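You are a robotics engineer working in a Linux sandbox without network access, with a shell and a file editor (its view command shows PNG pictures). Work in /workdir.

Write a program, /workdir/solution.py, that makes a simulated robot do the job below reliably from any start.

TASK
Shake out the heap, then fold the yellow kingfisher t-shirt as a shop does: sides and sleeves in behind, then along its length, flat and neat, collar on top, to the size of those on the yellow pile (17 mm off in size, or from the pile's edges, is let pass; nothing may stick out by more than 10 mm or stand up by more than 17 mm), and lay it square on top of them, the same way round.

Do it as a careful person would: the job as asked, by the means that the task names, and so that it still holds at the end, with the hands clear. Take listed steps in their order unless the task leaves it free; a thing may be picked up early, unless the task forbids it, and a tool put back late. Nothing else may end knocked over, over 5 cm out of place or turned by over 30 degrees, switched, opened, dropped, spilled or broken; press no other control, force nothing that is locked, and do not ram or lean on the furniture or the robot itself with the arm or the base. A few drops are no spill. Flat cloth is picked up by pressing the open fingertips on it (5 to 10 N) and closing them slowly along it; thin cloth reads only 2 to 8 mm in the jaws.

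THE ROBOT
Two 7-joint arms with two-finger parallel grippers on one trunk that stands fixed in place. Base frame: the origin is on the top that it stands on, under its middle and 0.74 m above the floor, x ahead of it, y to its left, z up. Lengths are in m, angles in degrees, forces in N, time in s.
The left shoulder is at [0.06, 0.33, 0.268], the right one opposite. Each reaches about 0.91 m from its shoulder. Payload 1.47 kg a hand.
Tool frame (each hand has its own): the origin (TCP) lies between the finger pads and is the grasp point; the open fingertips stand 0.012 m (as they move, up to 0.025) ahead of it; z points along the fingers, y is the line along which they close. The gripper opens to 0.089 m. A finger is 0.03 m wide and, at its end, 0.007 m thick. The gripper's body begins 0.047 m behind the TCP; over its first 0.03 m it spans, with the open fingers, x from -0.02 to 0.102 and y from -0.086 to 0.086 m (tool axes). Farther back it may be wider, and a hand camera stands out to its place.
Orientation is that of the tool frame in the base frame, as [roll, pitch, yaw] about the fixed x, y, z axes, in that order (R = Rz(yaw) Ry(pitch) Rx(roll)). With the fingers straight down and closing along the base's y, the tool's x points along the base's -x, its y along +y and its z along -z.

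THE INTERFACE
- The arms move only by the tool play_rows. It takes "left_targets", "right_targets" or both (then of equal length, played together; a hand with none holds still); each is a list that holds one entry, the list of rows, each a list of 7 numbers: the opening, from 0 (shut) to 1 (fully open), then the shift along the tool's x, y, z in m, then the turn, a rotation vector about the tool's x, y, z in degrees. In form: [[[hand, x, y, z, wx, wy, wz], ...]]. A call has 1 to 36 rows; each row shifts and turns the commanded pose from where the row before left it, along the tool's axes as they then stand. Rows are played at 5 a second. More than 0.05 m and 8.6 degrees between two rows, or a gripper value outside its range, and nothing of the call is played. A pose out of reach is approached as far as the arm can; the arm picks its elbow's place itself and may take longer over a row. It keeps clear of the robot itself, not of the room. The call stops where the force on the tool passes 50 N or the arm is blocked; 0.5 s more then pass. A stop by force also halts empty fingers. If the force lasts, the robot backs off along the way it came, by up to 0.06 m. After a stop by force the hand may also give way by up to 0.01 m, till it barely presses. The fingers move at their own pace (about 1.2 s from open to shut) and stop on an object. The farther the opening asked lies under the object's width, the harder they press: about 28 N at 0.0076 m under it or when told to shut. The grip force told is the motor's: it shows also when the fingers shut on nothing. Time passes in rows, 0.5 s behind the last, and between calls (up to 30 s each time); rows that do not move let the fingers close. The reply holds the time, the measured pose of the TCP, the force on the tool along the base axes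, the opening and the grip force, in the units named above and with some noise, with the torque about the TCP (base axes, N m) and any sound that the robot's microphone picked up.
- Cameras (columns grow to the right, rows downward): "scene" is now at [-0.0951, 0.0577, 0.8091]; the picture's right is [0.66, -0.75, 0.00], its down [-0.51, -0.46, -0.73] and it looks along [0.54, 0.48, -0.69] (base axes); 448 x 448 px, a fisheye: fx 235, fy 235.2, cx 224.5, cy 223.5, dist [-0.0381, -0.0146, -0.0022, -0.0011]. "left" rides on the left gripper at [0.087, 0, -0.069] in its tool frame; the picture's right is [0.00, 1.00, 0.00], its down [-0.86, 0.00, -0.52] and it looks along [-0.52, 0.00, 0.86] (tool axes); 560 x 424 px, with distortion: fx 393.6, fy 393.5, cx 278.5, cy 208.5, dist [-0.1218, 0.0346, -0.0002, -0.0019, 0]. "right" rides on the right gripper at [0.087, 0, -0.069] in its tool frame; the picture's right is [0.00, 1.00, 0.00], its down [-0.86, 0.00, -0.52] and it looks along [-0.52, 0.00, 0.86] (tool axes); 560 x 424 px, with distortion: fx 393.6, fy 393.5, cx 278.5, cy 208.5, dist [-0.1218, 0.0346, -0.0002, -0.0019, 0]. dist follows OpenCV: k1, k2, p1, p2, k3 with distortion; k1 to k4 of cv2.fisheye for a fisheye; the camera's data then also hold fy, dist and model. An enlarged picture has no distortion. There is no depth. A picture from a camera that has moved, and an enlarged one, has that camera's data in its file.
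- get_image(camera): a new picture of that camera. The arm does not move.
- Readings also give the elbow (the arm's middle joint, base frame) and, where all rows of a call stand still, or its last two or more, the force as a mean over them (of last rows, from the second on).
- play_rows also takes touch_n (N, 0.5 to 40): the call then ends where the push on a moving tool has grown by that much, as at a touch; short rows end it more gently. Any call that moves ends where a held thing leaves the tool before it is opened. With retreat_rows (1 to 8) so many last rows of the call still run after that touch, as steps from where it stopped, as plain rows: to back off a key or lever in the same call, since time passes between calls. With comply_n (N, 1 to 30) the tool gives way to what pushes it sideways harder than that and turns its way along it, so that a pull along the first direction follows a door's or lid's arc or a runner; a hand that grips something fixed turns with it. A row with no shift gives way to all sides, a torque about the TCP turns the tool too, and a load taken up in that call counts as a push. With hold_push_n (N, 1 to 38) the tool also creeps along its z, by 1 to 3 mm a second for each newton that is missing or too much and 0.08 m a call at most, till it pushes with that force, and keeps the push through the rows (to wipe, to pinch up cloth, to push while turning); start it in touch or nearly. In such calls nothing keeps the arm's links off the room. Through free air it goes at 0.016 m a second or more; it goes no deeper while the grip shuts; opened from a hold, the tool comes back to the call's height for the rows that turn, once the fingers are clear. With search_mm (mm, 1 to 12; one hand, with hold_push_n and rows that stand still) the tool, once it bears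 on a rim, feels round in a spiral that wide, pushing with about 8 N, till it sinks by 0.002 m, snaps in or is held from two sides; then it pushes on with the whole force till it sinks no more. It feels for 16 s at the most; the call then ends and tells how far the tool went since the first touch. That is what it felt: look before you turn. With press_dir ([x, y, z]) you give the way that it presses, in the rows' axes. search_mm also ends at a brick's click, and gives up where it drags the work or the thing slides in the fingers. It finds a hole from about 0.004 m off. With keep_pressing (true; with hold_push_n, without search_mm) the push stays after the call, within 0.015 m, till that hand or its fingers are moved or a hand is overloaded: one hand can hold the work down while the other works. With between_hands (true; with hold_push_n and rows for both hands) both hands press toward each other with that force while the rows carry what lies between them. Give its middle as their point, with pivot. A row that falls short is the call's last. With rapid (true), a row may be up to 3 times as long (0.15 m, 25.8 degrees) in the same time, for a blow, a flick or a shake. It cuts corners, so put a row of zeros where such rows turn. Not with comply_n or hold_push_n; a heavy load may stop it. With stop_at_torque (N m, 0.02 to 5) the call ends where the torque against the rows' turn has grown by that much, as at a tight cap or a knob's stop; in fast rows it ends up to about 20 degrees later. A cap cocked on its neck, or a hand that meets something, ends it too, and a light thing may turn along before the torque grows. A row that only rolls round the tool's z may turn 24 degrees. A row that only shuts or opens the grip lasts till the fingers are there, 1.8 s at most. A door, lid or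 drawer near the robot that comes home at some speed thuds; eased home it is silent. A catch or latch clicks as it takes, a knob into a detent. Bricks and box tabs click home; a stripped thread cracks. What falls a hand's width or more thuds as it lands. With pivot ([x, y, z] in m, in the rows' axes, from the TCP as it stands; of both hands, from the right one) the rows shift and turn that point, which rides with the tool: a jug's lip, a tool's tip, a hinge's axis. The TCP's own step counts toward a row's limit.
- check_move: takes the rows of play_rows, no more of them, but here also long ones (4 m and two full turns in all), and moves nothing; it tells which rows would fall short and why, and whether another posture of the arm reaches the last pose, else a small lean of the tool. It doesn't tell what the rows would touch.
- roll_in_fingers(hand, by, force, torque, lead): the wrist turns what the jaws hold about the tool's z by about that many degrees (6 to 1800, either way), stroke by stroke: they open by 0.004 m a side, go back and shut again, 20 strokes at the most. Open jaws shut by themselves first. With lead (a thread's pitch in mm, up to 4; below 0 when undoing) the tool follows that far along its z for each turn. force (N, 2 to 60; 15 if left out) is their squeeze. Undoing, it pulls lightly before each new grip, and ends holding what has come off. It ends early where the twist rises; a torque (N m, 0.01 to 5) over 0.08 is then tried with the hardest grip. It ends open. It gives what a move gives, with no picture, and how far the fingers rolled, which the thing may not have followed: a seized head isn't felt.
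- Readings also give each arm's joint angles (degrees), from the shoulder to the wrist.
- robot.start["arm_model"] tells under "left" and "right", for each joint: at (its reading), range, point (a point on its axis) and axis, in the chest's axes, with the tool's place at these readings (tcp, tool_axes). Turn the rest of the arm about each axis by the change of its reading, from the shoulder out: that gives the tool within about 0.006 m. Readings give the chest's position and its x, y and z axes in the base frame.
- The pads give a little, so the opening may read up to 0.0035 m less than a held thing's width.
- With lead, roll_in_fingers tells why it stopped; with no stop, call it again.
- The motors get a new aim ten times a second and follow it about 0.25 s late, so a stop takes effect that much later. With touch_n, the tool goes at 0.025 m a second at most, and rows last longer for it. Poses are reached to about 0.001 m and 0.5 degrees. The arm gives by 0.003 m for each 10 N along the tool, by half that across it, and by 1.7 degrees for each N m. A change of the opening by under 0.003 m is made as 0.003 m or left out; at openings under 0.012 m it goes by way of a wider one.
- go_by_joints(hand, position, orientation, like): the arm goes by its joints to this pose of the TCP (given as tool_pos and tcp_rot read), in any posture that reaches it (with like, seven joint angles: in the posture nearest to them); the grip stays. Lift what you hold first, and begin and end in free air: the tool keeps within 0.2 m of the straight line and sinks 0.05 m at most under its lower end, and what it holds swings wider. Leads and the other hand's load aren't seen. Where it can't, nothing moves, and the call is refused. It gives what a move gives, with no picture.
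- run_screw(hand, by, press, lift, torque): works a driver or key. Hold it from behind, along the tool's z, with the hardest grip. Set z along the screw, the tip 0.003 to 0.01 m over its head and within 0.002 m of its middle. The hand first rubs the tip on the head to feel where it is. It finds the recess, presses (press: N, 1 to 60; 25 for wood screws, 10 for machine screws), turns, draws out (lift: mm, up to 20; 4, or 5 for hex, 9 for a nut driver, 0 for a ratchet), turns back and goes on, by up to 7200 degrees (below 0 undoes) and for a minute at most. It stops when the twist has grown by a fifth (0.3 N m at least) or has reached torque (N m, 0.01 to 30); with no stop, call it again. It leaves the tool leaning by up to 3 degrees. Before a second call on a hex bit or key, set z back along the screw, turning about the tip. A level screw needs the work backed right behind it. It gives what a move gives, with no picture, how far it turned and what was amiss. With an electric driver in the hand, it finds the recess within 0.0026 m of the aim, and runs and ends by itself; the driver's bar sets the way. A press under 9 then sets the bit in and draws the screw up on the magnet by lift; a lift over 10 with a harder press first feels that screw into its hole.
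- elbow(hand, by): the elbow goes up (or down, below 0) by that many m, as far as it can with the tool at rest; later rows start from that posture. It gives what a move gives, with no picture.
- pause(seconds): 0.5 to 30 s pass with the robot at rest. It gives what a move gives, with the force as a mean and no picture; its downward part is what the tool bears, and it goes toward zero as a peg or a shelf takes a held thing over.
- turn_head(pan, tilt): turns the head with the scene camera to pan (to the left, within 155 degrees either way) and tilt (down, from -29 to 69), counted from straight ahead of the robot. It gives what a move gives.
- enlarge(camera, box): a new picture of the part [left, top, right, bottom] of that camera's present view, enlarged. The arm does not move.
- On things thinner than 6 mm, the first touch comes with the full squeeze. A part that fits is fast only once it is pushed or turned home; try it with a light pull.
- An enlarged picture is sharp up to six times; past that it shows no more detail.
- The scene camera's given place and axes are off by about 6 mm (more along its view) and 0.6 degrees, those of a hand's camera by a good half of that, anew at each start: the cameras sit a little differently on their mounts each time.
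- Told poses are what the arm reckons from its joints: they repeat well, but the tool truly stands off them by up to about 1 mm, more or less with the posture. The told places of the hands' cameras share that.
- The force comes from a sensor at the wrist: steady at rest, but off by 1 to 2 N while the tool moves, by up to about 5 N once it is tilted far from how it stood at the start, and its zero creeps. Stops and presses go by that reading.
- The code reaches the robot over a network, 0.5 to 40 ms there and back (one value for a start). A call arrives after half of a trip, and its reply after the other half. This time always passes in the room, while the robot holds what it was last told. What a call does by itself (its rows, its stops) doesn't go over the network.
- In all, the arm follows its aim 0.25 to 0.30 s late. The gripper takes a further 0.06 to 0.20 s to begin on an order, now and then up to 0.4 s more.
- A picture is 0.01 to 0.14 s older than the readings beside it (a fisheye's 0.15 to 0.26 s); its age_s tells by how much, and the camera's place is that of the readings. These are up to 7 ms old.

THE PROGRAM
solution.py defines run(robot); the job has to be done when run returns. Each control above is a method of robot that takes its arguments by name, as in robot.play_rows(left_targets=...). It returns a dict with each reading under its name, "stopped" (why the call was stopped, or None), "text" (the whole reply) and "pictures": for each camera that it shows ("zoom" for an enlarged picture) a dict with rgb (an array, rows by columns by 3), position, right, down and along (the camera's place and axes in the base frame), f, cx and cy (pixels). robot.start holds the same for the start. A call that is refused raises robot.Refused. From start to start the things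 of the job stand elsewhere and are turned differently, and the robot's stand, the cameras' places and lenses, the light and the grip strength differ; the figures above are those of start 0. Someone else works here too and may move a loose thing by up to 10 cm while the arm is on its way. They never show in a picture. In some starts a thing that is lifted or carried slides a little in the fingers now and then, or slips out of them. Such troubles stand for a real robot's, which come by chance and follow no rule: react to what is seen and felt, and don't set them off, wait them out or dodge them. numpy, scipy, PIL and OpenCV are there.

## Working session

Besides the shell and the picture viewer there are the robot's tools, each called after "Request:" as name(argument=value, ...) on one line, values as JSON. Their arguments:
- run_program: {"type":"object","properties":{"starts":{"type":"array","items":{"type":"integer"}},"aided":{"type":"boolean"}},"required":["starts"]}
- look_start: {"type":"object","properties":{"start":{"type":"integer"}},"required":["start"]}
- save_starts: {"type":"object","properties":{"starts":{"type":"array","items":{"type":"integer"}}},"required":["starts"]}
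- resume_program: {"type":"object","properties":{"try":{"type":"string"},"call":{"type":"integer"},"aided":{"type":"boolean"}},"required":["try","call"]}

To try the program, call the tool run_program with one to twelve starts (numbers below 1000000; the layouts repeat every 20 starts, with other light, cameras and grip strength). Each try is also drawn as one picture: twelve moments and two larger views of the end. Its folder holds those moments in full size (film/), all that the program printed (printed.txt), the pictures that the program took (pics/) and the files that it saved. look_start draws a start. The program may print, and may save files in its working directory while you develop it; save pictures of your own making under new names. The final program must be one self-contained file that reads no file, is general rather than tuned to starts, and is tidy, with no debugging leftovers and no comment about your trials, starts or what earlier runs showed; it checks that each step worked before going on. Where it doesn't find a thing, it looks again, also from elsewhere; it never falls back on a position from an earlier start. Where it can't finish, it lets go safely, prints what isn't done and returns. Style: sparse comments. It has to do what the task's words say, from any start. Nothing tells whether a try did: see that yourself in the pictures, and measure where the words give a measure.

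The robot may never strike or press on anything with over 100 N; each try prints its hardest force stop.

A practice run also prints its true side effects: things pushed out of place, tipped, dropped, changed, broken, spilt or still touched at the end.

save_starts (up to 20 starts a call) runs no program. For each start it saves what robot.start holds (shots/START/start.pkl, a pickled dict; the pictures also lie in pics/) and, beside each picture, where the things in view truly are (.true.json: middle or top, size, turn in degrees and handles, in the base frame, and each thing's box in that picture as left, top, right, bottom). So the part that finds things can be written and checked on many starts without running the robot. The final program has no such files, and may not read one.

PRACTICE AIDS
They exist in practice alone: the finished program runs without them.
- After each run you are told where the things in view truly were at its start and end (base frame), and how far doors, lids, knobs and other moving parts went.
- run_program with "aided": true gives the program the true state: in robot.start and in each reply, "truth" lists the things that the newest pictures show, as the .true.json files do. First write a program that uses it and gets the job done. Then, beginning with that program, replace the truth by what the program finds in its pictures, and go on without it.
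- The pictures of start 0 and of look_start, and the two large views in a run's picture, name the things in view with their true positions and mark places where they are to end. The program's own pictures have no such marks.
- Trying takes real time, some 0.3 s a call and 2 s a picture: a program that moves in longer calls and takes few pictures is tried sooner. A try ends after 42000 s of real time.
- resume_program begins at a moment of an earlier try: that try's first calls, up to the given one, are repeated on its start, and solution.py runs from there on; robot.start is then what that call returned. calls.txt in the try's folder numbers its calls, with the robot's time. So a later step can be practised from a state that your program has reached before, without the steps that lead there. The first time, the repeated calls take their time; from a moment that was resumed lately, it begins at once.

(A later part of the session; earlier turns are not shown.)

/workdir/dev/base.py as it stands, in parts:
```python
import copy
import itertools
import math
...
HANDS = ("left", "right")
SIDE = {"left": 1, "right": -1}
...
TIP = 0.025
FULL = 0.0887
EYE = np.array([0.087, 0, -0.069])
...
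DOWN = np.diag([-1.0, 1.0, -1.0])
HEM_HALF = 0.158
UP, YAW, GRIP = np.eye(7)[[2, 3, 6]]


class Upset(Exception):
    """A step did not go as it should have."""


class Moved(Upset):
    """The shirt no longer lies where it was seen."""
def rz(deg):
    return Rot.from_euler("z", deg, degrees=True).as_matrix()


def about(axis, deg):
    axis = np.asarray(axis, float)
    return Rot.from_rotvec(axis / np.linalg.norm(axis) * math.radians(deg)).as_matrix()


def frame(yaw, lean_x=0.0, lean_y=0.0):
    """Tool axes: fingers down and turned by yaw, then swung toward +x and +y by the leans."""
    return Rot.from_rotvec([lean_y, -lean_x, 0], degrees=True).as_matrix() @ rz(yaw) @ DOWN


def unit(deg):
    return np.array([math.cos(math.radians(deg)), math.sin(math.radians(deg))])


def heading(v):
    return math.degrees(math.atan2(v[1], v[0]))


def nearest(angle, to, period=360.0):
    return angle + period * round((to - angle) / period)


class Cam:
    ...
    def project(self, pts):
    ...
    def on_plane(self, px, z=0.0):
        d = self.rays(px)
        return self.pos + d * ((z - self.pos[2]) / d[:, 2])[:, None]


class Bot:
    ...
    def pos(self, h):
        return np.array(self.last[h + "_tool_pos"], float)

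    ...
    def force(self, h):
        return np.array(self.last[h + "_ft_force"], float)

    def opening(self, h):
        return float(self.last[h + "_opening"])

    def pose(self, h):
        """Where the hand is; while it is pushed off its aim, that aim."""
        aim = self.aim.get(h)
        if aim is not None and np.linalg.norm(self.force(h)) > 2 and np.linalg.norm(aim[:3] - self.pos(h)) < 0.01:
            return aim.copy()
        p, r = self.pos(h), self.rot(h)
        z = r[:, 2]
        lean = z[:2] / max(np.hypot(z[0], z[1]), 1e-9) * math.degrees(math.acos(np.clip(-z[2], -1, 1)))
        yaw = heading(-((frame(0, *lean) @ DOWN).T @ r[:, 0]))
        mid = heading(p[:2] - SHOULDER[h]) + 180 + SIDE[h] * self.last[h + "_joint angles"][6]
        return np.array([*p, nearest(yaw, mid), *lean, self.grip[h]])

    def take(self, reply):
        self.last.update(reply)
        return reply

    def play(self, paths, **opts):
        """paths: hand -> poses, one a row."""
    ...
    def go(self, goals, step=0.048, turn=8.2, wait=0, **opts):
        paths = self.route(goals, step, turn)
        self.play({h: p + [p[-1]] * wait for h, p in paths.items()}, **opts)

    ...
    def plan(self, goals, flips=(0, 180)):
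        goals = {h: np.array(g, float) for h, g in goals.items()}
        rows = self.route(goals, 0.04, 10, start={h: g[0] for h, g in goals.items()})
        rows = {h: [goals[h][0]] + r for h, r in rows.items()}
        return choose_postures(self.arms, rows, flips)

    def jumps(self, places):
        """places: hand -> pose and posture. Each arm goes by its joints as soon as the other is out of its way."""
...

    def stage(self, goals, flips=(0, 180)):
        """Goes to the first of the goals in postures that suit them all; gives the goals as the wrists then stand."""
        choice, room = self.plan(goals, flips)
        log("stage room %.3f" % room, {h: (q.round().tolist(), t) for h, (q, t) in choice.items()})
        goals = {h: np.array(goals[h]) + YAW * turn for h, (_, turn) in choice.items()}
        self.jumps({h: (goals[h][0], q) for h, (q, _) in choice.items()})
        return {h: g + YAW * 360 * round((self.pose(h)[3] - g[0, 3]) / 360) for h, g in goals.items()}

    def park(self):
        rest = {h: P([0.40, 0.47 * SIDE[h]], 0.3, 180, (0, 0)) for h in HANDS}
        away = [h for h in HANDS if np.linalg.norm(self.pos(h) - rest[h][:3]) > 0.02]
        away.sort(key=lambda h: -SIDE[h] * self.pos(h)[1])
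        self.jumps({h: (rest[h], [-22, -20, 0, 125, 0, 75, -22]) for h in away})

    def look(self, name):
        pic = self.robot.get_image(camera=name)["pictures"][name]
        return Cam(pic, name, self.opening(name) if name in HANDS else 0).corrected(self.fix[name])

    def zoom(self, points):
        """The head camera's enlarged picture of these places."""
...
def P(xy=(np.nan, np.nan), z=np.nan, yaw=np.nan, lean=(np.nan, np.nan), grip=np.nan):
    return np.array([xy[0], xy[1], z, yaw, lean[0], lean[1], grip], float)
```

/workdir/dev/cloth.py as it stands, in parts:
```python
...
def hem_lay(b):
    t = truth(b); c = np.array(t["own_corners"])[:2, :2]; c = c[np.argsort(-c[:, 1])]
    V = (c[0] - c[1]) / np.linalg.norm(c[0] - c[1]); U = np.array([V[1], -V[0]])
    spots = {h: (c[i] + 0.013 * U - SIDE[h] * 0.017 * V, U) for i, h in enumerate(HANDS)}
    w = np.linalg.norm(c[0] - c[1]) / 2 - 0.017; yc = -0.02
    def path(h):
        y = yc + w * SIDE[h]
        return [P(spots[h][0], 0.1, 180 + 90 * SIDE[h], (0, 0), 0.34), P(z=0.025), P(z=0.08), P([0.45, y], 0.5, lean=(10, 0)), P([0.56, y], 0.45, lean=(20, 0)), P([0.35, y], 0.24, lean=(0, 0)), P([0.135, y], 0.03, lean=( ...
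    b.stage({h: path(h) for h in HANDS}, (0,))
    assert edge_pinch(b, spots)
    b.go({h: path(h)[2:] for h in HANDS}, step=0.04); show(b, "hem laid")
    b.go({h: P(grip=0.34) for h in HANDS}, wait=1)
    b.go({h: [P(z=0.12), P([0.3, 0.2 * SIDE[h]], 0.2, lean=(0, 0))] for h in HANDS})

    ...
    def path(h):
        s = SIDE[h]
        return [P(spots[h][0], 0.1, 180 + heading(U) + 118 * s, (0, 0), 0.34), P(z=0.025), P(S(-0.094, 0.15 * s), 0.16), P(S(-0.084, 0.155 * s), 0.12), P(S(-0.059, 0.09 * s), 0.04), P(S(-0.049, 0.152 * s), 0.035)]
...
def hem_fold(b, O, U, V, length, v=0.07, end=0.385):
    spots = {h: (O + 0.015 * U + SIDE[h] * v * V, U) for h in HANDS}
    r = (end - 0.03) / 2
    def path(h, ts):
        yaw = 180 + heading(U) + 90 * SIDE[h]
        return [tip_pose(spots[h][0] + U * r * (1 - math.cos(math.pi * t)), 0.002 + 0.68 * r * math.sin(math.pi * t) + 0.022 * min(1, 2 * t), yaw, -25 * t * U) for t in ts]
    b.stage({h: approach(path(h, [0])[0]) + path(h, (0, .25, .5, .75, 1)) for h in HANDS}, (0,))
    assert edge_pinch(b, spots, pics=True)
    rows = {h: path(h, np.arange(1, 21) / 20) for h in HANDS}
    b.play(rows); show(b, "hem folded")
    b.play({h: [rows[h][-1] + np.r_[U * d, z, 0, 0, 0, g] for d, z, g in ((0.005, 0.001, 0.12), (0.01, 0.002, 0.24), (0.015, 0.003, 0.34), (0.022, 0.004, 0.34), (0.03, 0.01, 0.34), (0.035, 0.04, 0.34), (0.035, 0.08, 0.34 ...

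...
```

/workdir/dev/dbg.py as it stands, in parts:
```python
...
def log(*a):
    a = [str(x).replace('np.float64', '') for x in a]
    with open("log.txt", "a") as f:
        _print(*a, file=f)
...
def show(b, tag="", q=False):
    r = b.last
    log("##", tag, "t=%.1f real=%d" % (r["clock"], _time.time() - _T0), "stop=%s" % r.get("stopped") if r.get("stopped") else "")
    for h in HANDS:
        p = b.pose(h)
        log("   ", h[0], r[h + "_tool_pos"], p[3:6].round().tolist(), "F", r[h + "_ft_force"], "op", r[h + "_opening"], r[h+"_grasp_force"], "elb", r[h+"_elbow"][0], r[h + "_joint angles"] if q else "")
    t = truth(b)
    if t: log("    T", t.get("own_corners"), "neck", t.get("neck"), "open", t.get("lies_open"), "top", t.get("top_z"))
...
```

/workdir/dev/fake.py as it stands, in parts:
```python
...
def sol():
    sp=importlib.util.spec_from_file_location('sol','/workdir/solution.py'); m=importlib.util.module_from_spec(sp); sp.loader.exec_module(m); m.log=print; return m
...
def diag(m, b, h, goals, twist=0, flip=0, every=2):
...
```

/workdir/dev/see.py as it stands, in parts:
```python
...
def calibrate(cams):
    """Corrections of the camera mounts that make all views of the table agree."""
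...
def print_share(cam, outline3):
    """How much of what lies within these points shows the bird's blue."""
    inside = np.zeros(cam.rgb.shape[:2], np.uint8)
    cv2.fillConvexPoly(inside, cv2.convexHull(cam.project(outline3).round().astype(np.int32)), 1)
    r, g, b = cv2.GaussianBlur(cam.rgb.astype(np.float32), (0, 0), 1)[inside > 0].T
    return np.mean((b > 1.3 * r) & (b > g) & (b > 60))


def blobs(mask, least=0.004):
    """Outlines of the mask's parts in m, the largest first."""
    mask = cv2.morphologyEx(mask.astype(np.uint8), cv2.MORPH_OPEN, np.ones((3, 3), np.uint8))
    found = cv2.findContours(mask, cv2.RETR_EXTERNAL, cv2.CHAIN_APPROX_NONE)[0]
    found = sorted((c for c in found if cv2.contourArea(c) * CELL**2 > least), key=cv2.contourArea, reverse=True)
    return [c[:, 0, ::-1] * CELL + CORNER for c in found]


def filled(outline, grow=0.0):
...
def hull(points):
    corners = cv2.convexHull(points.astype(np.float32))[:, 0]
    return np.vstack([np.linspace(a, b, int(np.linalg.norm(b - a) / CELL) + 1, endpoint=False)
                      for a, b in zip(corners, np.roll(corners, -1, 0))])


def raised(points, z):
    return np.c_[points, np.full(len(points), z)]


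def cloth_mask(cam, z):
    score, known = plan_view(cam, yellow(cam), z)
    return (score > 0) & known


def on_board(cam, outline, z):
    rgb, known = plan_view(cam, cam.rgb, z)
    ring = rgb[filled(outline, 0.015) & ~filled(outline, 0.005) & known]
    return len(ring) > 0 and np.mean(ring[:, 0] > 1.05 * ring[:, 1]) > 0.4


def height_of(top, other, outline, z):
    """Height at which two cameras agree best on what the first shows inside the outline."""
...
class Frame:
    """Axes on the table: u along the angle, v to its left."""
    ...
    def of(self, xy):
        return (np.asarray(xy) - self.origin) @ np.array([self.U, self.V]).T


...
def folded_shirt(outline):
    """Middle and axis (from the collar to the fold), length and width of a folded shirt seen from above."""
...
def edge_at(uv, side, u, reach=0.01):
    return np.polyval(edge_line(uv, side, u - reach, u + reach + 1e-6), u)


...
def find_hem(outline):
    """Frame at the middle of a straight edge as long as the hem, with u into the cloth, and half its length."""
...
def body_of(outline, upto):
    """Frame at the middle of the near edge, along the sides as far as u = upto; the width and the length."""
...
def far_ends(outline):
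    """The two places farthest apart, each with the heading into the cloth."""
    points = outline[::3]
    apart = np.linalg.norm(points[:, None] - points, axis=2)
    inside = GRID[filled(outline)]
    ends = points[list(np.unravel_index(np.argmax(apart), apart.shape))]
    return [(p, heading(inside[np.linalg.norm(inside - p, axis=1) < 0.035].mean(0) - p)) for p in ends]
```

View /workdir/tmp/m.jpg

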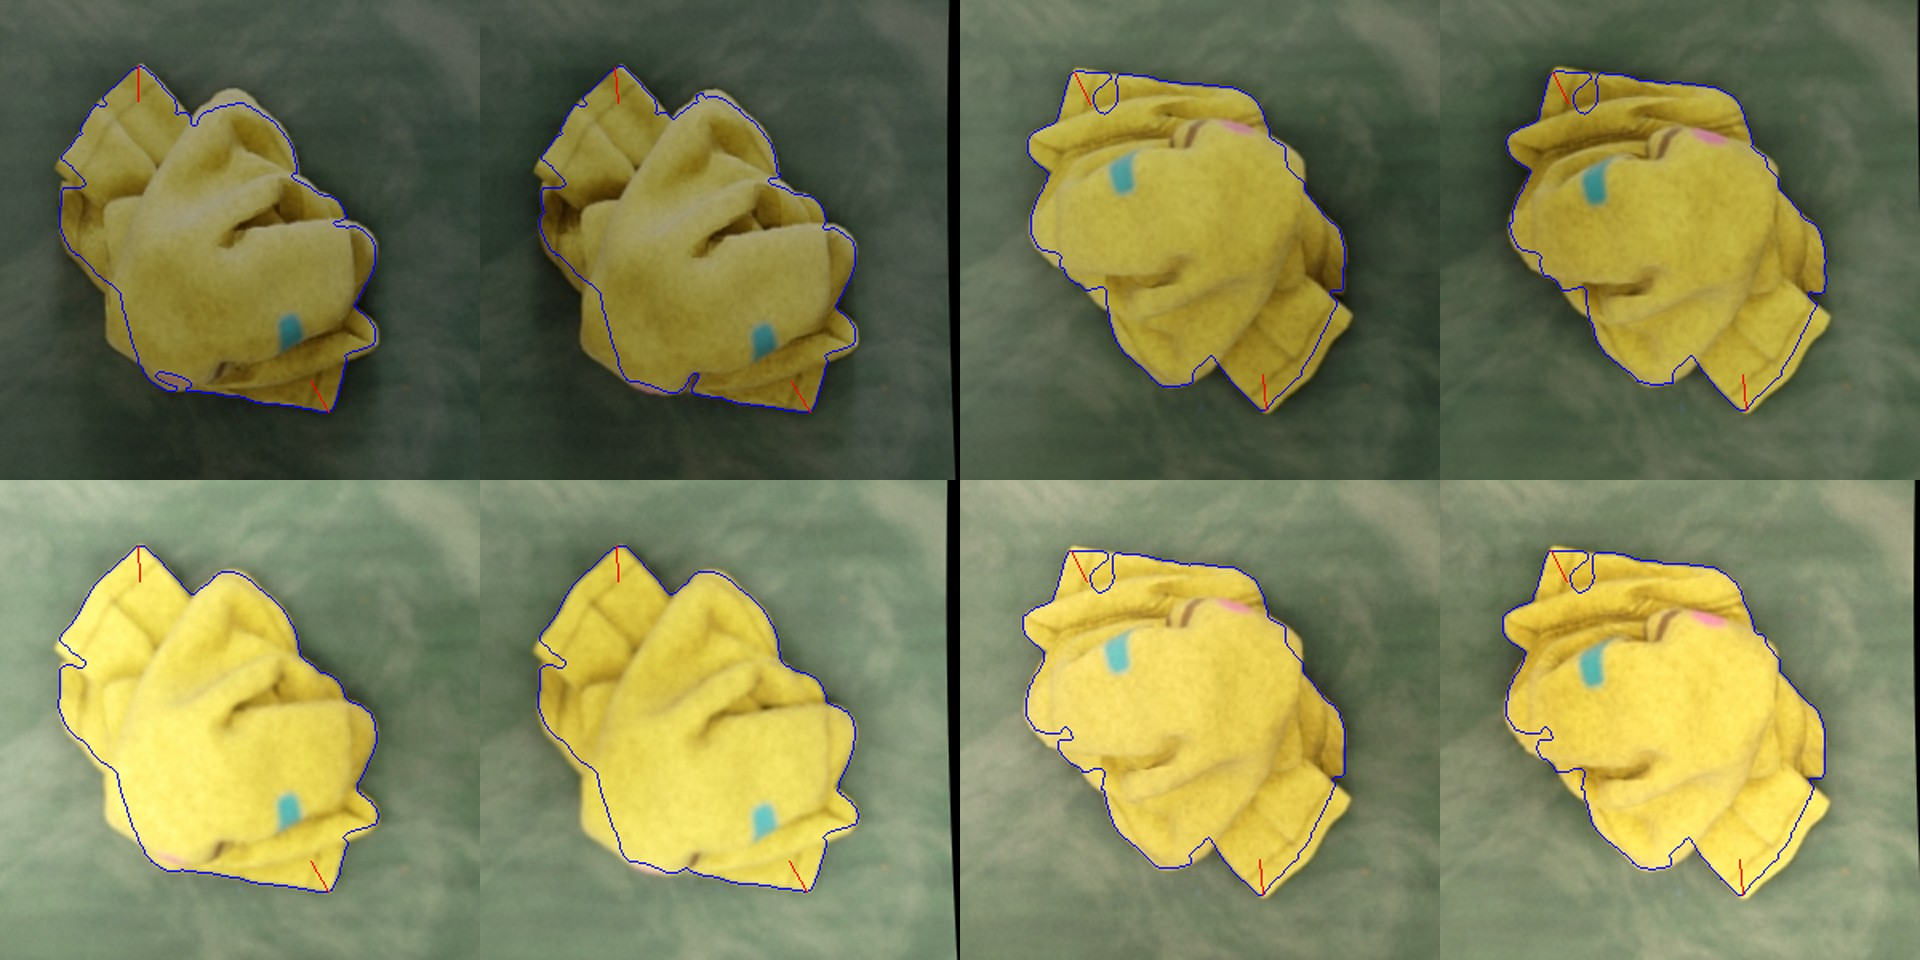

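```bash
cd /workdir; cat > dev/job.py <<'E'


def tip_pose(xy, z, yaw, lean=(0, 0), gap=0.0):
    """The pose that has the fingertips at this place."""
    return np.r_[np.r_[xy, z] - TIP * frame(yaw, *lean)[:, 2], yaw, lean, gap / FULL]


def view_pose(xy, yaw):
    """The pose that has the hand's camera straight above this place."""
    lean = -20 * unit(yaw)
    return np.r_[np.r_[xy, 0.47] - frame(yaw, *lean) @ EYE, yaw, lean, 1.0]


def abreast(stations, twist):
    """Poses for hands side by side. A station: x, y, z, heading from right to left, half the span, lean ahead."""
    stations = np.array(stations, float)
    steps = [np.linspace(a, b, 2 + int(abs(b[3] - a[3]) // 25))[1:] for a, b in zip(stations, stations[1:])]
    return {h: np.array([P((x, y) + SIDE[h] * half * unit(across), z, across + 90 + SIDE[h] * twist,
                           lean * unit(across - 90), 0) for x, y, z, across, half, lean in [stations[0], *(s for part in steps for s in part)]])
            for h in HANDS}


def corner_pose(h, tip, axis, roll, slope):
    """A hand at a corner of the folded shirt, which is rolled about its cross axis; slope 90 is square to it."""
    s = SIDE[h]
    r = rz(axis) @ about([0, 1, 0], -roll) @ frame(180 - s * 45, *-unit(s * 45) * (90 - slope))
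    lean = lean_of(r)
    return tip_pose(tip[:2], tip[2], nearest(yaw_of(r, lean), 180 + axis - s * (45 + roll / 2)), lean)


Pile = collections.namedtuple("Pile", "frame length width top")


class Folder(Bot):
    pile = cam = outline = None

    def look_down(self, xy, yaws=(90, 270, 180)):
        h = "left" if xy[1] > -0.05 else "right"
        poses = [view_pose(xy, yaw) for yaw in yaws]
        pose = max(poses, key=lambda p: min(self.plan({h: [p, p]}, (0,))[1], 0.03))
        self.park([OTHER[h]])
        self.stage({h: [pose, pose]}, (0,))
        return self.look(h)

    def tune_cameras(self):
        self.take(self.robot.turn_head(pan=0, tilt=62))
        self.park()
        self.head = self.look("scene")
        cams = [self.zoom([(x, y + d, 0) for x in (0.1, 0.55) for d in (-0.2, 0.2)]) for y in (0.15, -0.15)]
        for xy, yaw in (((0.38, -0.2), 90), ((0.42, -0.14), 270), ((0.33, 0.1), 270), ((0.36, 0.08), 90)):
            cams.append(self.look_down(xy, [yaw]))
        self.fix = calibrate(cams)

    def find_pile(self):
        def piles(cam, z):
            return [hull(o) for o in blobs(cloth_mask(cam, z), 0.01) if on_board(cam, o, z)]

        places = ([self.pile.frame.origin] if self.pile else []) + LOOKOUTS
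        for xy in places:
            top = self.look_down(xy)
            found = piles(top, 0.05)
            if found and np.linalg.norm(found[0].mean(0) - xy) > 0.03:
                top = self.look_down(found[0].mean(0))
                found = piles(top, 0.05)
            if found:
                z = height_of(top, self.look_down(found[0].mean(0) - (0, 0.12)), found[0], 0.05)
                self.pile = Pile(*folded_shirt(hull(top.on_plane(top.project(raised(found[0], 0.05)), z)[:, :2])), z)
                log("pile", self.pile.frame.origin.round(4), round(self.pile.frame.angle, 1), np.round(self.pile[1:], 4))
                return
        raise Upset("the yellow pile was not found")

    def loose_cloth(self, cam, z):
        """The camera's plan of yellow cloth other than the pile."""
        f, length, width, top = self.pile
        box = [(*f.at(u * length, v * width), h) for u in (-0.58, 0.58) for v in (-0.58, 0.58) for h in (0, top)]
        return cloth_mask(cam, z) & ~filled(hull(cam.on_plane(cam.project(box), z)[:, :2]))

    def survey(self, z=0.005):
        """Finds the shirt's outline, taking its rim to lie at height z."""
        self.park()
        self.cam = self.look("scene")
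        found = blobs(self.loose_cloth(self.cam, z))
        if found:
            self.cam = self.zoom(raised(found[0], z))
            found = blobs(self.loose_cloth(self.cam, z))
        for xy in LOOKOUTS[::-1]:
            if not found:
                self.cam = self.look_down(xy)
                found = blobs(self.loose_cloth(self.cam, z))
        if not found:
            raise Upset("the shirt was not found")
        self.outline = found[0]
        show(self, "survey")
        return self.outline

    def has_moved(self):
        cam = self.zoom(raised(np.vstack([self.outline - 0.06, self.outline + 0.06]), 0))
        near = filled(self.outline, 0.12) & ~filled(self.outline, 0.015)
        return bool(blobs(self.loose_cloth(cam, 0.005) & near, 0.0005))

    def pinch(self, spots, then, tilt=3.0, give=0.012):
        """Takes the cloth by its edge: the inner finger holds it down while the outer one comes along the table.

        spots: hand -> the inner finger's place, the heading into the cloth and the opening. The postures are
        chosen to suit the poses in `then`; gives the half turns of the wrists that these need.
        """
        def pose(h, shut=0.0, up=0.0, deeper=0.0):
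            at, inward, jaw = spots[h]
            n, gap = unit(inward), (jaw + deeper) * (1 - shut)
            z = up - 0.001 + gap * math.radians(tilt) / 2
            return tip_pose(at + n * (deeper - gap / 2), z, yaw[h], n * tilt, gap)

        def start(h):
            x, y = pose(h)[:2]
            return P((x, y) if x > 0.22 else (0.22, np.clip(y, -0.12, 0.12)), 0.15, yaw[h], (0, 0), 0.4)

        yaw = {h: nearest(spots[h][1] + 90, then[h][0][3], 180) for h in spots}
        turns = self.stage({h: [start(h), pose(h, up=0.05), pose(h), *then[h]] for h in spots})
        yaw = {h: yaw[h] + turns[h] for h in spots}
        self.go({h: [pose(h, up=0.06), pose(h, up=0.035)] for h in spots})
        if self.has_moved():
            raise Moved("the shirt was moved")
        rest = {h: self.force(h)[2] for h in spots}
        todo = list(spots)
        for deeper in (0, 0.005, 0.011):
            self.go({h: [pose(h, 0, up, deeper) for up in (0.03, 0.016, 0.008, 0)] for h in todo}); show(self, "pressed")
            ease = {h: np.clip((self.force(h)[2] - rest[h] - 7) / 2500, -0.004, give) for h in todo}
            for h in todo: dbg_look(self, h)
            self.play({h: [pose(h, t, ease[h], deeper) for t in np.r_[np.arange(9) / 8, 1]] for h in todo}); show(self, "shut")
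            todo = [h for h in todo if not self.holds(h)]
            if not todo:
                return turns
            log("MISS", todo)
            self.go({h: self.pose(h) + 0.03 * UP for h in todo})
        raise Upset("the fingers did not catch the cloth")

    def holds(self, h):
        return self.grip[h] < 0.05 and self.opening(h) > 0.001

    def carry(self, goals, turns, step=0.04, **opts):
        self.go({h: np.array(g) + YAW * turns[h] for h, g in goals.items()}, step, **opts)
        if not all(self.holds(h) for h in goals):
            raise Upset("the cloth slipped out of the fingers")

    def release(self, away):
        """Opens the fingers while they draw off the cloth's edge along these headings."""
        steps = ((0.005, 0.001, 0.12), (0.01, 0.002, 0.24), (0.015, 0.003, 0.34), (0.022, 0.004, 0.34),
                 (0.03, 0.009, 0.34), (0.035, 0.04, 0.34), (0.035, 0.08, 0.34))
        self.play({h: [self.aim[h] + np.r_[unit(a) * d, z, 0, 0, 0, g] for d, z, g in steps] for h, a in away.items()})

    def rise(self):
        """Takes the low hands up and away from the trunk."""
        low = {h: self.pose(h) for h in HANDS if self.pos(h)[2] < 0.15}
        if low:
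            self.go({h: [P(z=max(p[2], 0.1)), P((max(p[0], 0.26), p[1]), 0.18, lean=(0, 0))] for h, p in low.items()})

    def drop(self):
        self.go({h: P(grip=0.36) for h in HANDS}, wait=2)
        self.rise()

    def shake_out(self):
        above = self.look_down(self.outline.mean(0))
        self.park()
        ends = far_ends((blobs(filled(self.outline, 0.005) & cloth_mask(above, 0.008)) or [self.outline])[0])
        ends.sort(key=lambda end: -end[0] @ unit(75))
        spots = {h: (p + 0.02 * unit(a), a, 0.033) for h, (p, a) in zip(HANDS, ends)}
        left, right = (spots[h][0] for h in HANDS)
        half, y = max(np.linalg.norm(left - right) / 2, 0.1), -0.04

        def at(x, z):
            return x, y, z, 90, half, 0

        lift = [(*(left + right) / 2, 0.12, nearest(heading(left - right), 75), half, 0), at(0.42, 0.5)]
        wide = [(x, y, z, 90, 0.235, 0) for x, z in ((0.42, 0.5), (0.3, 0.5), (0.3, 0.36), (0.54, 0.04))]
        turns = self.pinch(spots, abreast(lift + wide, 0))
        self.carry(abreast(lift, 0), turns, 0.048)
        slack = self.force("right")[1] - self.force("left")[1]
        while half < 0.26 and self.force("right")[1] - self.force("left")[1] < slack + 1.8:
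            half += 0.02
            self.carry(abreast([at(0.42, 0.5)], 0), turns)
        show(self, "stretched")
        half -= 0.008
        self.carry(abreast([at(0.42, z) for z in (0.5, 0.38, 0.5, 0.5, 0.38, 0.5, 0.5)], 0), turns, 0.13, rapid=True)
        self.carry(abreast([at(0.3, 0.5), at(0.3, 0.36), at(0.54, 0.04)], 0), turns, 0.048)
        self.drop()

    def lay_by_hem(self, f, hem_half, across):
        """Hangs the shirt by its hem and lays it face down. If the other side faces the trunk, it is laid
        sideways instead, so that the hands can change corners; then the answer is False."""
        uv = f.of(self.outline)
        uv = uv[(uv[:, 0] < 0.06) & (np.abs(uv[:, 1]) < hem_half + 0.03)]
        across = nearest(f.angle + 90, across, 180)
        spots = {}
        for h in HANDS:
            s = SIDE[h] * round(unit(across) @ f.V)
            v = edge_at(uv, s, 0.025) - s * 0.02
            spots[h] = (f.at(edge_at(uv[:, ::-1], -1, v) + 0.016, v), f.angle, JAW)
        left, right = (spots[h][0] for h in HANDS)
        span = np.linalg.norm(left - right) / 2
        half = min(span + 0.008, HEM_HALF - 0.018)
        lift = [(*(left + right) / 2, 0.08, across, span, 0), (0.45, MIDDLE_Y, 0.5, 90, half, 10)]
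        down = [(x, MIDDLE_Y, z, 90, half, lean) for x, z, lean in ((0.56, 0.45, 20), (0.35, 0.24, 0), (0.135, 0.03, -35))]
        aside = [(x, y, z, a, half, 0) for x, y, z, a in ASIDE]
        turns = self.pinch(spots, abreast(lift + down + lift[1:] + (aside if abs(across - 90) < 60 else []), 90))
        self.carry(abreast(lift, 90), turns)
        sheet = np.array([(0.46, MIDDLE_Y + y, z) for y in (-0.11, 0.11) for z in (0.08, 0.42)])
        share = print_share(self.zoom(sheet), sheet); log("print share", share)
        facing = share > 0.004
        self.carry(abreast(lift[1:] + (down if facing else aside), 90), turns); show(self, "hem laid")
        self.drop()
        return facing

    def lies_flat(self):
        """Whether the shirt lies spread and face down before the trunk, its hem nearest."""
        hem = find_hem(self.outline)
        if not hem or abs(nearest(hem[0].angle, 0)) > 10:
            return False
        f, width, length = body_of(self.outline, 0.22)
        uv = f.of(self.outline)
        neck = [uv[s * uv[:, 1] > 0.02, 0].max() for s in (1, -1)]
        log("flat?", f.origin.round(4), round(f.angle, 1), round(width, 4), np.round(neck, 4))
        return (abs(width / (2 * HEM_HALF) - 1.02) < 0.05 and 1.35 < min(neck) / (2 * HEM_HALF) < 1.47
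                and f.origin[0] < 0.14 and abs(f.origin[1] - MIDDLE_Y) < 0.04
                and print_share(self.cam, raised(self.outline, 0)) < 0.002)

    def spread(self):
        """Shakes the shirt out and lays it flat."""
        tries = 2
        across = 75
        for _ in range(12):
            self.survey()
            if self.lies_flat() and self.shaken:
                return
            hem = find_hem(self.outline)
            if hem and self.shaken and tries:
                tries -= 1
                across = 75 if self.lay_by_hem(*hem, across) else ASIDE[-1][3] + 180
            else:
                self.shake_out()
                self.shaken, tries, across = True, 3, 75
        raise Upset("the shirt could not be spread out")

    def sleeves_out(self):
        """Draws out sleeves that lie tucked under, and pats them flat."""
        for attempt in range(3):
            f, width, length = body_of(self.outline, 0.22)
            uv = f.of(self.outline)
            reach = {h: (SIDE[h] * uv[:, 1]).max() for h in HANDS}; log("sleeves", reach)
            tucked = [h for h in HANDS if reach[h] < width / 2 + 0.055]
            if not tucked or attempt == 2:
                break
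            spots, paths = {}, {}
            for h in tucked:
                s = SIDE[h]
                inward = f.angle + 180 + 28 * s
                at = f.at(edge_at(uv[:, ::-1], 1, 0.154 * s), 0.154 * s) + 0.017 * unit(inward)
                spots[h] = (at, inward, JAW)
                paths[h] = [P(at + u * f.U + s * v * f.V, z, inward + 90 * s, (0, 0), 0) for u, v, z in
                            ((-0.042, 0.002, 0.16), (-0.032, 0.007, 0.12), (-0.007, -0.058, 0.04), (0.003, 0.004, 0.035))]
            self.carry(paths, self.pinch(spots, paths), 0.03)
            self.go({h: P(grip=0.34) for h in tucked}, wait=1)
            self.go({h: P(self.pos(h)[:2] + 0.02 * f.U, 0.15) for h in tucked})
            self.survey()
        spots = ((0.089, 0.16), (0.124, 0.165), (0.159, 0.17), (0.114, 0.205), (0.144, 0.205))
        self.pat({h: [f.at(length - u, SIDE[h] * v) for u, v in spots] for h in HANDS},
                 {h: f.angle + 25 * SIDE[h] for h in HANDS}, 0.002, 0.035)

    def pat(self, places, angle, z, clear, staged=False):
        """Presses the cloth down to height z at these places, the fingers side by side across the angle."""
        if not staged:
            self.stage({h: [tip_pose(ps[0], z + 0.12, angle[h] + 180)] + [tip_pose(p, z, angle[h] + 180) for p in ps]
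                        for h, ps in places.items()})
        self.go({h: [tip_pose(p, t, nearest(angle[h], self.pose(h)[3], 180), gap=0.014)
                     for p in ps for t in (clear, clear - 0.001, z, z, clear)] for h, ps in places.items()}, 0.045)
        self.go({h: P(z=z + 0.15) for h in places}); show(self, "patted")

    def fold_side(self, s):
        """Folds the right (-1) and then the left (1) side over, with its sleeve."""
        f, width, length = body_of(self.survey(), 0.22)
        uv = f.of(self.outline)
        wanted = self.pile.width + 0.006
        if s < 0:
            hem_v, top_v = -wanted / 2 + 0.002, -wanted / 2 - 0.002
        else:
            hem_v, top_v = edge_at(uv, -1, 0.03, 0.02) + wanted - 0.004, edge_at(uv, -1, 0.37, 0.03) + wanted + 0.004
        line = Frame(f.at(0.03, hem_v), heading(f.at(0.37, top_v) - f.at(0.03, hem_v)))
        log("side", s, f.origin.round(4), round(f.angle, 1), round(width, 4), round(length, 4), "line", line.at(0, 0).round(4), line.at(0.34, 0).round(4))
        v = edge_at(uv, s, 0.025) - s * 0.017
        hem = f.at(edge_at(uv[:, ::-1], -1, v) + 0.02, v)
        inward = f.angle - s * 60
        corner = self.outline[np.argmax(uv @ (0.25, s))]
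        cuff = corner + 0.017 * unit(inward) + 0.013 * unit(inward - s * 90)
        near = "left" if s > 0 else "right"
        spots = {near: (cuff, inward, JAW), OTHER[near]: (hem, f.angle - s * 90, JAW)}
        log("   cuff", f.of(corner).round(4), "hem", f.of(hem).round(4))

        def arc(h, lean):
            at, inward, _ = spots[h]
            slack, end = (CUFF_SLACK, 0.012 if s < 0 else 0.02) if h == near else (HEM_SLACK, 0.012)
            r = s * line.of(at)[1] - slack
            skew = nearest(inward - line.angle + s * 90, 0)
            return [tip_pose(at - s * line.V * r * (1 - math.cos(math.pi * t)),
                             0.72 * r * math.sin(math.pi * t) + end * min(1, 2 * t) + 0.002,
                             nearest(inward + 90, 180, 180) - 2 * skew * t, s * line.V * lean * t) for t in np.arange(1, 13) / 12]

        options = [{near: arc(near, a), OTHER[near]: arc(OTHER[near], b)} for a, b in ((25, 12), (25, 0), (12, 0), (0, 0))]
        paths = max(options, key=lambda paths: min(self.plan(paths)[1], 0.015))
        self.carry(paths, self.pinch(spots, paths), 0.048); show(self, "folded")
        self.release({h: 2 * line.angle - spots[h][1] + 180 for h in HANDS})
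        self.go({OTHER[near]: P((0.25, -0.2 * s), 0.2, lean=(0, 0)), near: P(lean=(0, 0))})
        places = ((0.069, 0.022), (0.104, 0.022), (0.139, 0.022), (0.089, 0.067), (0.124, 0.067), (0.159, 0.067), (0.109, 0.112), (0.144, 0.112))
        self.pat({near: [line.at(length - 0.03 - u, -s * v) for u, v in places]}, {near: line.angle},
                 0.004 if s < 0 else 0.006, 0.045, staged=True)

    def fold_up(self):
        """Folds the hem up to the shoulders; gives the corners of the shoulders, which it then covers."""
        f, width, length = body_of(self.survey(0.008), 0.4)
        uv = f.of(self.outline)
        log("strip", f.origin.round(4), round(f.angle, 1), round(width, 4), round(length, 4), [(u, round(edge_at(uv, 1, u), 4), round(edge_at(uv, -1, u), 4)) for u in (0.02, 0.1, 0.2, 0.3, 0.35, 0.4)])
        if abs(width - self.pile.width - 0.006) > 0.015 or np.ptp(uv[:, 1]) > self.pile.width + 0.028:
            raise Upset("the sides are not folded to the pile's width")
        shoulders = {h: self.outline[np.argmax(uv @ unit(55 * SIDE[h]))] for h in HANDS}
        end = np.clip(2 * (length - self.pile.length - 0.009) - 0.012, length - 0.034, length - 0.02)
        spots, paths = {}, {}
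        for h in HANDS:
            v = edge_at(uv, SIDE[h], 0.025) - SIDE[h] * 0.024
            u = edge_at(uv[:, ::-1], -1, v) + 0.017
            spots[h] = (f.at(u, v), f.angle, JAW)
            r = (end - 0.017 - u) / 2
            paths[h] = [tip_pose(f.at(u + r * (1 - math.cos(math.pi * t)), v),
                                 0.002 + 0.68 * r * math.sin(math.pi * t) + 0.022 * min(1, 2 * t),
                                 f.angle + 180 + 90 * SIDE[h], -25 * t * f.U) for t in np.arange(1, 21) / 20]
        self.carry(paths, self.pinch(spots, paths), 0.048); show(self, "hem folded")
        self.release(dict.fromkeys(HANDS, f.angle))
        self.rise()
        log("shoulders", shoulders)
        return shoulders
E
python3 - <<'E'
s=open('/workdir/dev/base.py').read()
s=s.replace("import copy\n","import collections\nimport copy\n")
s=s.replace("HEM_HALF = 0.158\n",'''HEM_HALF = 0.158
OTHER = {"left": "right", "right": "left"}
JAW = 0.03
MIDDLE_Y = -0.012
CUFF_SLACK, HEM_SLACK = 0.012, -0.002
LOOKOUTS = [(0.35, 0.41), (0.35, 0.65), (0.38, -0.2), (0.36, 0.1)]
ASIDE = [(0.46, -0.17, 0.46, 10), (0.41, -0.1, 0.27, 5), (0.37, 0.1, 0.03, 0)]
''')
s=s.replace('''def nearest(angle''','''def lean_of(r):
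    z = r[:, 2]
    return z[:2] / max(np.hypot(z[0], z[1]), 1e-9) * math.degrees(math.acos(np.clip(-z[2], -1, 1)))


def yaw_of(r, lean):
    return heading(-((frame(0, *lean) @ DOWN).T @ r[:, 0]))


def nearest(angle''')
a=s.index("        z = r[:, 2]\n        lean ="); b=s.index("        mid = heading(p[:2]")
s=s[:a]+"        lean = lean_of(r)\n"+s[b:]
s=s.replace("nearest(yaw, mid), *lean","nearest(yaw_of(r, lean), mid), *lean")
a=s.index("    def stage("); b=s.index("    def look(")
s=s[:a]+'''    def stage(self, goals, flips=(0, 180)):
        """Goes to the first of the goals in postures that suit them all; gives the turn to add to their yaws."""
        choice, room = self.plan(goals, flips)
        log("stage room %.3f" % room, {h: (q.round().tolist(), t) for h, (q, t) in choice.items()})
        self.jumps({h: (goals[h][0] + YAW * turn, q) for h, (q, turn) in choice.items()})
        return {h: 180 * round((self.pose(h)[3] - goals[h][0][3]) / 180) for h in goals}

    def park(self, hands=HANDS):
        rest = {h: P([0.40, 0.47 * SIDE[h]], 0.3, 180, (0, 0)) for h in hands}
        away = [h for h in hands if np.linalg.norm(self.pos(h) - rest[h][:3]) > 0.02]
        away.sort(key=lambda h: -SIDE[h] * self.pos(h)[1])
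        self.jumps({h: (rest[h], [-22, -20, 0, 125, 0, 75, -22]) for h in away})

'''+s[b:]
open('/workdir/dev/base.py','w').write(s)
E
cat >> dev/dbg.py <<'E'
def dbg_look(b, h):
    b.look(h)
E
cat > dev/mk.sh <<'E'
#!/bin/sh
cd /workdir; cat dev/base.py dev/arm.py dev/stage.py dev/see.py dev/job.py dev/dbg.py "$@" > solution.py; python3 -m py_compile solution.py
E
dev/mk.sh; cat > tmp/t9.py <<'E'
import sys,time; sys.path.insert(0,'/workdir/dev')
import fake, numpy as np
m=fake.sol(); b=m.Folder(fake.R)
def test(name,st,tw,first=None):
    g=m.abreast(st,tw); t=time.time(); c,r=b.plan(g); print(name,'room %.3f'%r,{h:(q.round().tolist(),t_) for h,(q,t_) in c.items()},round(time.time()-t,1)); return g,c
h=0.14; y=m.MIDDLE_Y
lift=[(0.34,-0.04,0.15,90,h,0),(0.34,-0.04,0.025,90,h,0),(0.34,-0.04,0.08,90,h,0),(0.45,y,0.5,90,h,10)]
down=[(x,y,z,90,h,l) for x,z,l in ((0.56,0.45,20),(0.35,0.24,0),(0.135,0.03,-35))]
test('down',lift+down,90)
for nm,A in (('right near',[(0.46,-0.17,0.46,10),(0.41,-0.1,0.27,5),(0.37,0.1,0.03,0)]),('right near2',[(0.48,-0.2,0.46,25),(0.43,-0.12,0.27,20),(0.37,0.08,0.03,10)]),('left near',[(0.48,-0.1,0.46,160),(0.43,-0.07,0.27,165),(0.37,0.1,0.03,175)])):
    a=[(x,y_,z,an,h,0) for x,y_,z,an in A]
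    test(nm,lift+a,90); test(nm+' both',lift+down+lift[-1:]+a,90)
    e=A[-1]; an=m.nearest(e[3]+180,90)
    test(nm+' next',[(e[0],e[1],z,an,h,0) for z in (0.15,0.025,0.08)]+lift[-1:]+down,90)
test('cuff',[(0.29,0.085,z,29,0.105,0) for z in (0.15,0.025,0.12)]+[(0.42,-0.04,0.5,90,0.105,0)]+[(x,-0.04,z,90,0.235,0) for x,z in ((0.42,0.5),(0.3,0.5),(0.3,0.36),(0.54,0.04))],0)
E
python3 tmp/t9.py
```

```text
down room 0.026 {'left': ([39.0, -14.0, 0.0, 146.0, -0.0, 49.0, -51.0], np.float64(-180.0)), 'right': ([3.0, -26.0, 25.0, 154.0, 14.0, 51.0, -73.0], np.float64(180.0))} 0.1
right near room -1.776 {'left': ([-12.0, -22.0, 50.0, 145.0, 22.0, 52.0, 112.0], np.float64(0.0)), 'right': ([28.0, -24.0, 0.0, 154.0, -0.0, 50.0, -62.0], np.float64(180.0))} 0.2
right near both room -1.831 {'left': ([14.0, -16.0, 25.0, 146.0, 9.0, 49.0, -58.0], np.float64(-180.0)), 'right': ([28.0, -24.0, 0.0, 154.0, -0.0, 50.0, -62.0], np.float64(180.0))} 0.3
right near next room 0.028 {'left': ([105.0, -48.0, -50.0, 157.0, -39.0, 64.0, 86.0], np.float64(-180.0)), 'right': ([78.0, 44.0, -50.0, 82.0, 35.0, 70.0, 24.0], np.float64(0.0))} 0.2
right near2 room -1.948 {'left': ([39.0, -14.0, 0.0, 146.0, -0.0, 49.0, -51.0], np.float64(-180.0)), 'right': ([28.0, -24.0, 0.0, 154.0, -0.0, 50.0, -62.0], np.float64(180.0))} 0.2
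right near2 both room -1.936 {'left': ([39.0, -14.0, 0.0, 146.0, -0.0, 49.0, -51.0], np.float64(-180.0)), 'right': ([28.0, -24.0, 0.0, 154.0, -0.0, 50.0, -62.0], np.float64(180.0))} 0.3
right near2 next room 0.026 {'left': ([33.0, -25.0, 25.0, 152.0, 13.0, 51.0, 57.0], np.float64(-180.0)), 'right': ([26.0, 36.0, 25.0, 82.0, -16.0, 65.0, 43.0], np.float64(0.0))} 0.2
left near room -0.216 {'left': ([39.0, -14.0, 0.0, 146.0, -0.0, 49.0, -51.0], np.float64(-180.0)), 'right': ([28.0, -24.0, 0.0, 154.0, -0.0, 50.0, -62.0], np.float64(180.0))} 0.1
left near both room -0.212 {'left': ([39.0, -14.0, 0.0, 146.0, -0.0, 49.0, -51.0], np.float64(-180.0)), 'right': ([28.0, -24.0, 0.0, 154.0, -0.0, 50.0, -62.0], np.float64(180.0))} 0.3
left near next room 0.025 {'left': ([5.0, 14.0, 25.0, 115.0, -7.0, 53.0, 28.0], np.float64(0.0)), 'right': ([45.0, 7.0, 25.0, 123.0, -4.0, 51.0, 77.0], np.float64(180.0))} 0.2
cuff room 0.046 {'left': ([31.0, -12.0, 0.0, 143.0, -0.0, 49.0, -30.0], np.float64(0.0)), 'right': ([95.0, -10.0, -25.0, 140.0, -6.0, 49.0, -45.0], np.float64(180.0))} 0.1
```

```bash
cd /workdir; cat > tmp/t10.py <<'E'
import sys,time; sys.path.insert(0,'/workdir/dev')
import fake, numpy as np
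m=fake.sol(); b=m.Folder(fake.R)
def test(name,st,tw,first=None):
    g=m.abreast(st,tw); t=time.time(); c,r=b.plan(g); print(name,'room %.3f'%r,{h:(q.round().tolist(),float(t_)) for h,(q,t_) in c.items()}); return g,c
h=0.14; y=m.MIDDLE_Y
lift=[(0.34,-0.04,0.15,90,h,0),(0.34,-0.04,0.025,90,h,0),(0.34,-0.04,0.08,90,h,0),(0.45,y,0.5,90,h,10)]
down=[(x,y,z,90,h,l) for x,z,l in ((0.56,0.45,20),(0.35,0.24,0),(0.135,0.03,-35))]
for nm,A in (('a',[(0.50,-0.12,0.42,70,25),(0.42,-0.07,0.24,30,20),(0.38,0.03,0.12,5,10),(0.37,0.12,0.03,0,0)]),
             ('b',[(0.48,-0.15,0.42,60,25),(0.40,-0.09,0.24,20,20),(0.37,0.02,0.12,0,10),(0.37,0.12,0.03,0,0)]),
             ('c',[(0.45,-0.15,0.42,50,30),(0.38,-0.09,0.24,15,25),(0.37,0.02,0.12,0,10),(0.37,0.12,0.03,0,0)]),
             ('d',[(0.45,-0.15,0.42,50,30),(0.38,-0.09,0.24,20,25),(0.36,0.02,0.12,10,10),(0.35,0.12,0.03,10,0)]),
             ):
    a=[(x,y_,z,an,h,l) for x,y_,z,an,l in A]
    test(nm,lift+a,90); g,c=test(nm+' both',lift+down+lift[-1:]+a,90)
    e=A[-1]; an=m.nearest(e[3]+180,90)
    test(nm+' next',[(e[0],e[1],z,an,h,0) for z in (0.15,0.025,0.08)]+lift[-1:]+down,90)
g=m.abreast(lift+a,90)
for hh in m.HANDS: fake.diag(m,b,hh,g[hh],0,c[hh][1],3)
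E
python3 tmp/t10.py
```

```text
a room 0.034 {'left': ([14.0, -16.0, 25.0, 146.0, 9.0, 49.0, -58.0], -180.0), 'right': ([28.0, -24.0, 0.0, 154.0, -0.0, 50.0, -62.0], 180.0)}
a both room 0.025 {'left': ([14.0, -16.0, 25.0, 146.0, 9.0, 49.0, -58.0], -180.0), 'right': ([28.0, -24.0, 0.0, 154.0, -0.0, 50.0, -62.0], 180.0)}
a next room 0.020 {'left': ([103.0, -53.0, -50.0, 159.0, -41.0, 68.0, 86.0], -180.0), 'right': ([45.0, 37.0, 0.0, 78.0, -0.0, 65.0, 45.0], 0.0)}
b room 0.034 {'left': ([14.0, -16.0, 25.0, 146.0, 9.0, 49.0, -58.0], -180.0), 'right': ([53.0, -26.0, -25.0, 154.0, -14.0, 51.0, -51.0], 180.0)}
b both room 0.025 {'left': ([14.0, -16.0, 25.0, 146.0, 9.0, 49.0, -58.0], -180.0), 'right': ([28.0, -24.0, 0.0, 154.0, -0.0, 50.0, -62.0], 180.0)}
b next room 0.020 {'left': ([103.0, -53.0, -50.0, 159.0, -41.0, 68.0, 86.0], -180.0), 'right': ([45.0, 37.0, 0.0, 78.0, -0.0, 65.0, 45.0], 0.0)}
c room 0.034 {'left': ([14.0, -16.0, 25.0, 146.0, 9.0, 49.0, -58.0], -180.0), 'right': ([53.0, -26.0, -25.0, 154.0, -14.0, 51.0, -51.0], 180.0)}
c both room 0.025 {'left': ([14.0, -16.0, 25.0, 146.0, 9.0, 49.0, -58.0], -180.0), 'right': ([53.0, -26.0, -25.0, 154.0, -14.0, 51.0, -51.0], 180.0)}
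c next room 0.020 {'left': ([103.0, -53.0, -50.0, 159.0, -41.0, 68.0, 86.0], -180.0), 'right': ([45.0, 37.0, 0.0, 78.0, -0.0, 65.0, 45.0], 0.0)}
d room 0.034 {'left': ([39.0, -14.0, 0.0, 146.0, -0.0, 49.0, -51.0], -180.0), 'right': ([53.0, -26.0, -25.0, 154.0, -14.0, 51.0, -51.0], 180.0)}
d both room 0.025 {'left': ([39.0, -14.0, 0.0, 146.0, -0.0, 49.0, -51.0], -180.0), 'right': ([53.0, -26.0, -25.0, 154.0, -14.0, 51.0, -51.0], 180.0)}
d next room 0.019 {'left': ([32.0, -36.0, 25.0, 160.0, 18.0, 55.0, 53.0], -180.0), 'right': ([48.0, 37.0, 0.0, 77.0, -0.0, 65.0, 38.0], 0.0)}
0 [3.4e-01 1.0e-01 1.5e-01 2.7e+02 0.0e+00 0.0e+00] [ 39. -14.  -0. 146.  -0.  49. -51.] miss 0.000 elb 0.04,0.56 base 0.242 pole 0.200 cam 0.219
3 [3.4e-01 1.0e-01 9.0e-02 2.7e+02 0.0e+00 0.0e+00] [ 39.  -6.   0. 150.  -0.  36. -51.] miss 0.000 elb 0.08,0.56 base 0.242 pole 0.198 cam 0.157
6 [3.4e-01 1.0e-01 5.0e-02 2.7e+02 0.0e+00 0.0e+00] [ 39.  -0.   0. 151.  -0.  29. -51.] miss 0.000 elb 0.10,0.56 base 0.242 pole 0.198 cam 0.122
9 [3.60e-01 1.10e-01 1.60e-01 2.70e+02 1.82e+00 0.00e+00] [ 38. -14.  -1. 144.  -2.  48. -51.] miss 0.000 elb 0.05,0.57 base 0.248 pole 0.205 cam 0.225
12 [3.90e-01 1.10e-01 2.70e-01 2.70e+02 4.55e+00 0.00e+00] [ 37. -19.  -2. 130.  -4.  65. -54.] miss 0.000 elb 0.03,0.56 base 0.257 pole 0.213 cam 0.340
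15 [4.20e-01 1.20e-01 3.90e-01 2.70e+02 7.27e+00 0.00e+00] [ 36. -16.  -3. 110.  -5.  81. -56.] miss 0.000 elb 0.04,0.56 base 0.267 pole 0.219 cam 0.454
18 [4.5e-01 1.3e-01 5.0e-01 2.7e+02 1.0e+01 0.0e+00] [ 35.  -7.  -4.  81.  -6.  97. -60.] miss 0.000 elb 0.08,0.57 base 0.278 pole 0.218 cam 0.568
21 [ 5.000e-01  5.000e-02  4.600e-01  2.500e+02  1.879e+01 -6.840e+00] [ 38.  -4.  -3.  90.  -5.  75. -75.] miss 0.000 elb 0.09,0.56 base 0.310 pole 0.207 cam 0.525
24 [ 5.400e-01 -4.000e-02  4.200e-01  2.300e+02  2.298e+01 -1.928e+01] [ 39.   3.  -2.  93.   2.  54. -93.] miss 0.000 elb 0.11,0.56 base 0.353 pole 0.198 cam 0.480
27 [ 5.300e-01 -4.000e-02  3.300e-01  2.150e+02  1.577e+01 -2.253e+01] [  38.    4.   -2.  105.   13.   45. -116.] miss 0.000 elb 0.12,0.56 base 0.360 pole 0.203 cam 0.391
30 [ 5.100e-01 -4.000e-02  2.400e-01  2.000e+02  8.550e+00 -2.349e+01] [  36.    8.   -0.  113.   22.   40. -138.] miss 0.000 elb 0.14,0.55 base 0.370 pole 0.204 cam 0.303
33 [ 5.000e-01  2.000e-02  1.500e-01  1.925e+02  3.440e+00 -1.326e+01] [  34.   12.   -2.  119.   15.   40. -146.] miss 0.000 elb 0.15,0.54 base 0.371 pole 0.209 cam 0.216
36 [ 4.90e-01  9.00e-02  8.00e-02  1.90e+02  8.70e-01 -4.92e+00] [  33.   16.   -5.  126.    9.   36. -150.] miss 0.000 elb 0.17,0.54 base 0.329 pole 0.215 cam 0.144
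0 [ 0.34 -0.18  0.15 90.    0.    0.  ] [ 28. -24.  -0. 154.  -0.  50. -62.] miss 0.000 elb -0.00,0.56 base 0.198 pole 0.225 cam 0.219
3 [ 0.34 -0.18  0.09 90.    0.    0.  ] [ 28. -15.  -0. 158.  -0.  36. -62.] miss 0.000 elb 0.04,0.56 base 0.198 pole 0.224 cam 0.157
6 [ 3.4e-01 -1.8e-01  5.0e-02  9.0e+01  0.0e+00  0.0e+00] [ 28.  -8.  -0. 160.  -0.  28. -62.] miss 0.000 elb 0.07,0.57 base 0.198 pole 0.221 cam 0.122
9 [ 0.36 -0.17  0.16 90.    1.82  0.  ] [ 28. -21.   0. 151.  -1.  49. -61.] miss 0.000 elb 0.01,0.56 base 0.210 pole 0.225 cam 0.225
12 [ 0.39 -0.17  0.27 90.    4.55  0.  ] [ 27. -24.   0. 135.  -2.  66. -62.] miss 0.000 elb -0.01,0.56 base 0.229 pole 0.225 cam 0.340
15 [ 0.42 -0.16  0.39 90.    7.27  0.  ] [ 27. -20.   0. 113.  -3.  81. -62.] miss 0.000 elb 0.01,0.56 base 0.248 pole 0.226 cam 0.454
18 [ 0.45 -0.15  0.5  90.   10.    0.  ] [ 27.  -9.   1.  84.  -4.  96. -64.] miss 0.000 elb 0.06,0.57 base 0.267 pole 0.221 cam 0.568
21 [ 0.4  -0.21  0.46 70.   18.79 -6.84] [ 23. -30.   4. 112. -13.  84. -44.] miss 0.000 elb -0.03,0.55 base 0.176 pole 0.218 cam 0.525
24 [  0.36  -0.26   0.42  50.    22.98 -19.28] [ 17. -43.  11. 128. -20.  82. -23.] miss 0.000 elb -0.10,0.52 base 0.133 pole 0.193 cam 0.480
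27 [  0.32  -0.21   0.35  38.75  17.58 -21.72] [ 17. -44.  21. 136. -14.  83.  -5.] miss 0.000 elb -0.11,0.51 base 0.151 pole 0.151 cam 0.414
30 [  0.27  -0.17   0.28  27.5   12.16 -23.01] [ 16. -42.  31. 140.  -5.  82.  13.] miss 0.000 elb -0.10,0.52 base 0.160 pole 0.114 cam 0.347
33 [  0.24  -0.11   0.22  18.     7.19 -20.76] [ 14. -33.  42. 142.   3.  76.  30.] miss 0.000 elb -0.07,0.53 base 0.185 pole 0.084 cam 0.281
36 [  0.23  -0.03   0.14  12.     3.1  -12.58] [  9. -17.  55. 141.   6.  59.  46.] miss 0.000 elb -0.00,0.56 base 0.239 pole 0.076 cam 0.212
39 [ 0.22  0.05  0.08 10.    0.87 -4.92] [  5.  13.  63. 137. -21.  44.  75.] miss 0.000 elb 0.15,0.55 base 0.295 pole 0.116 cam 0.144
```

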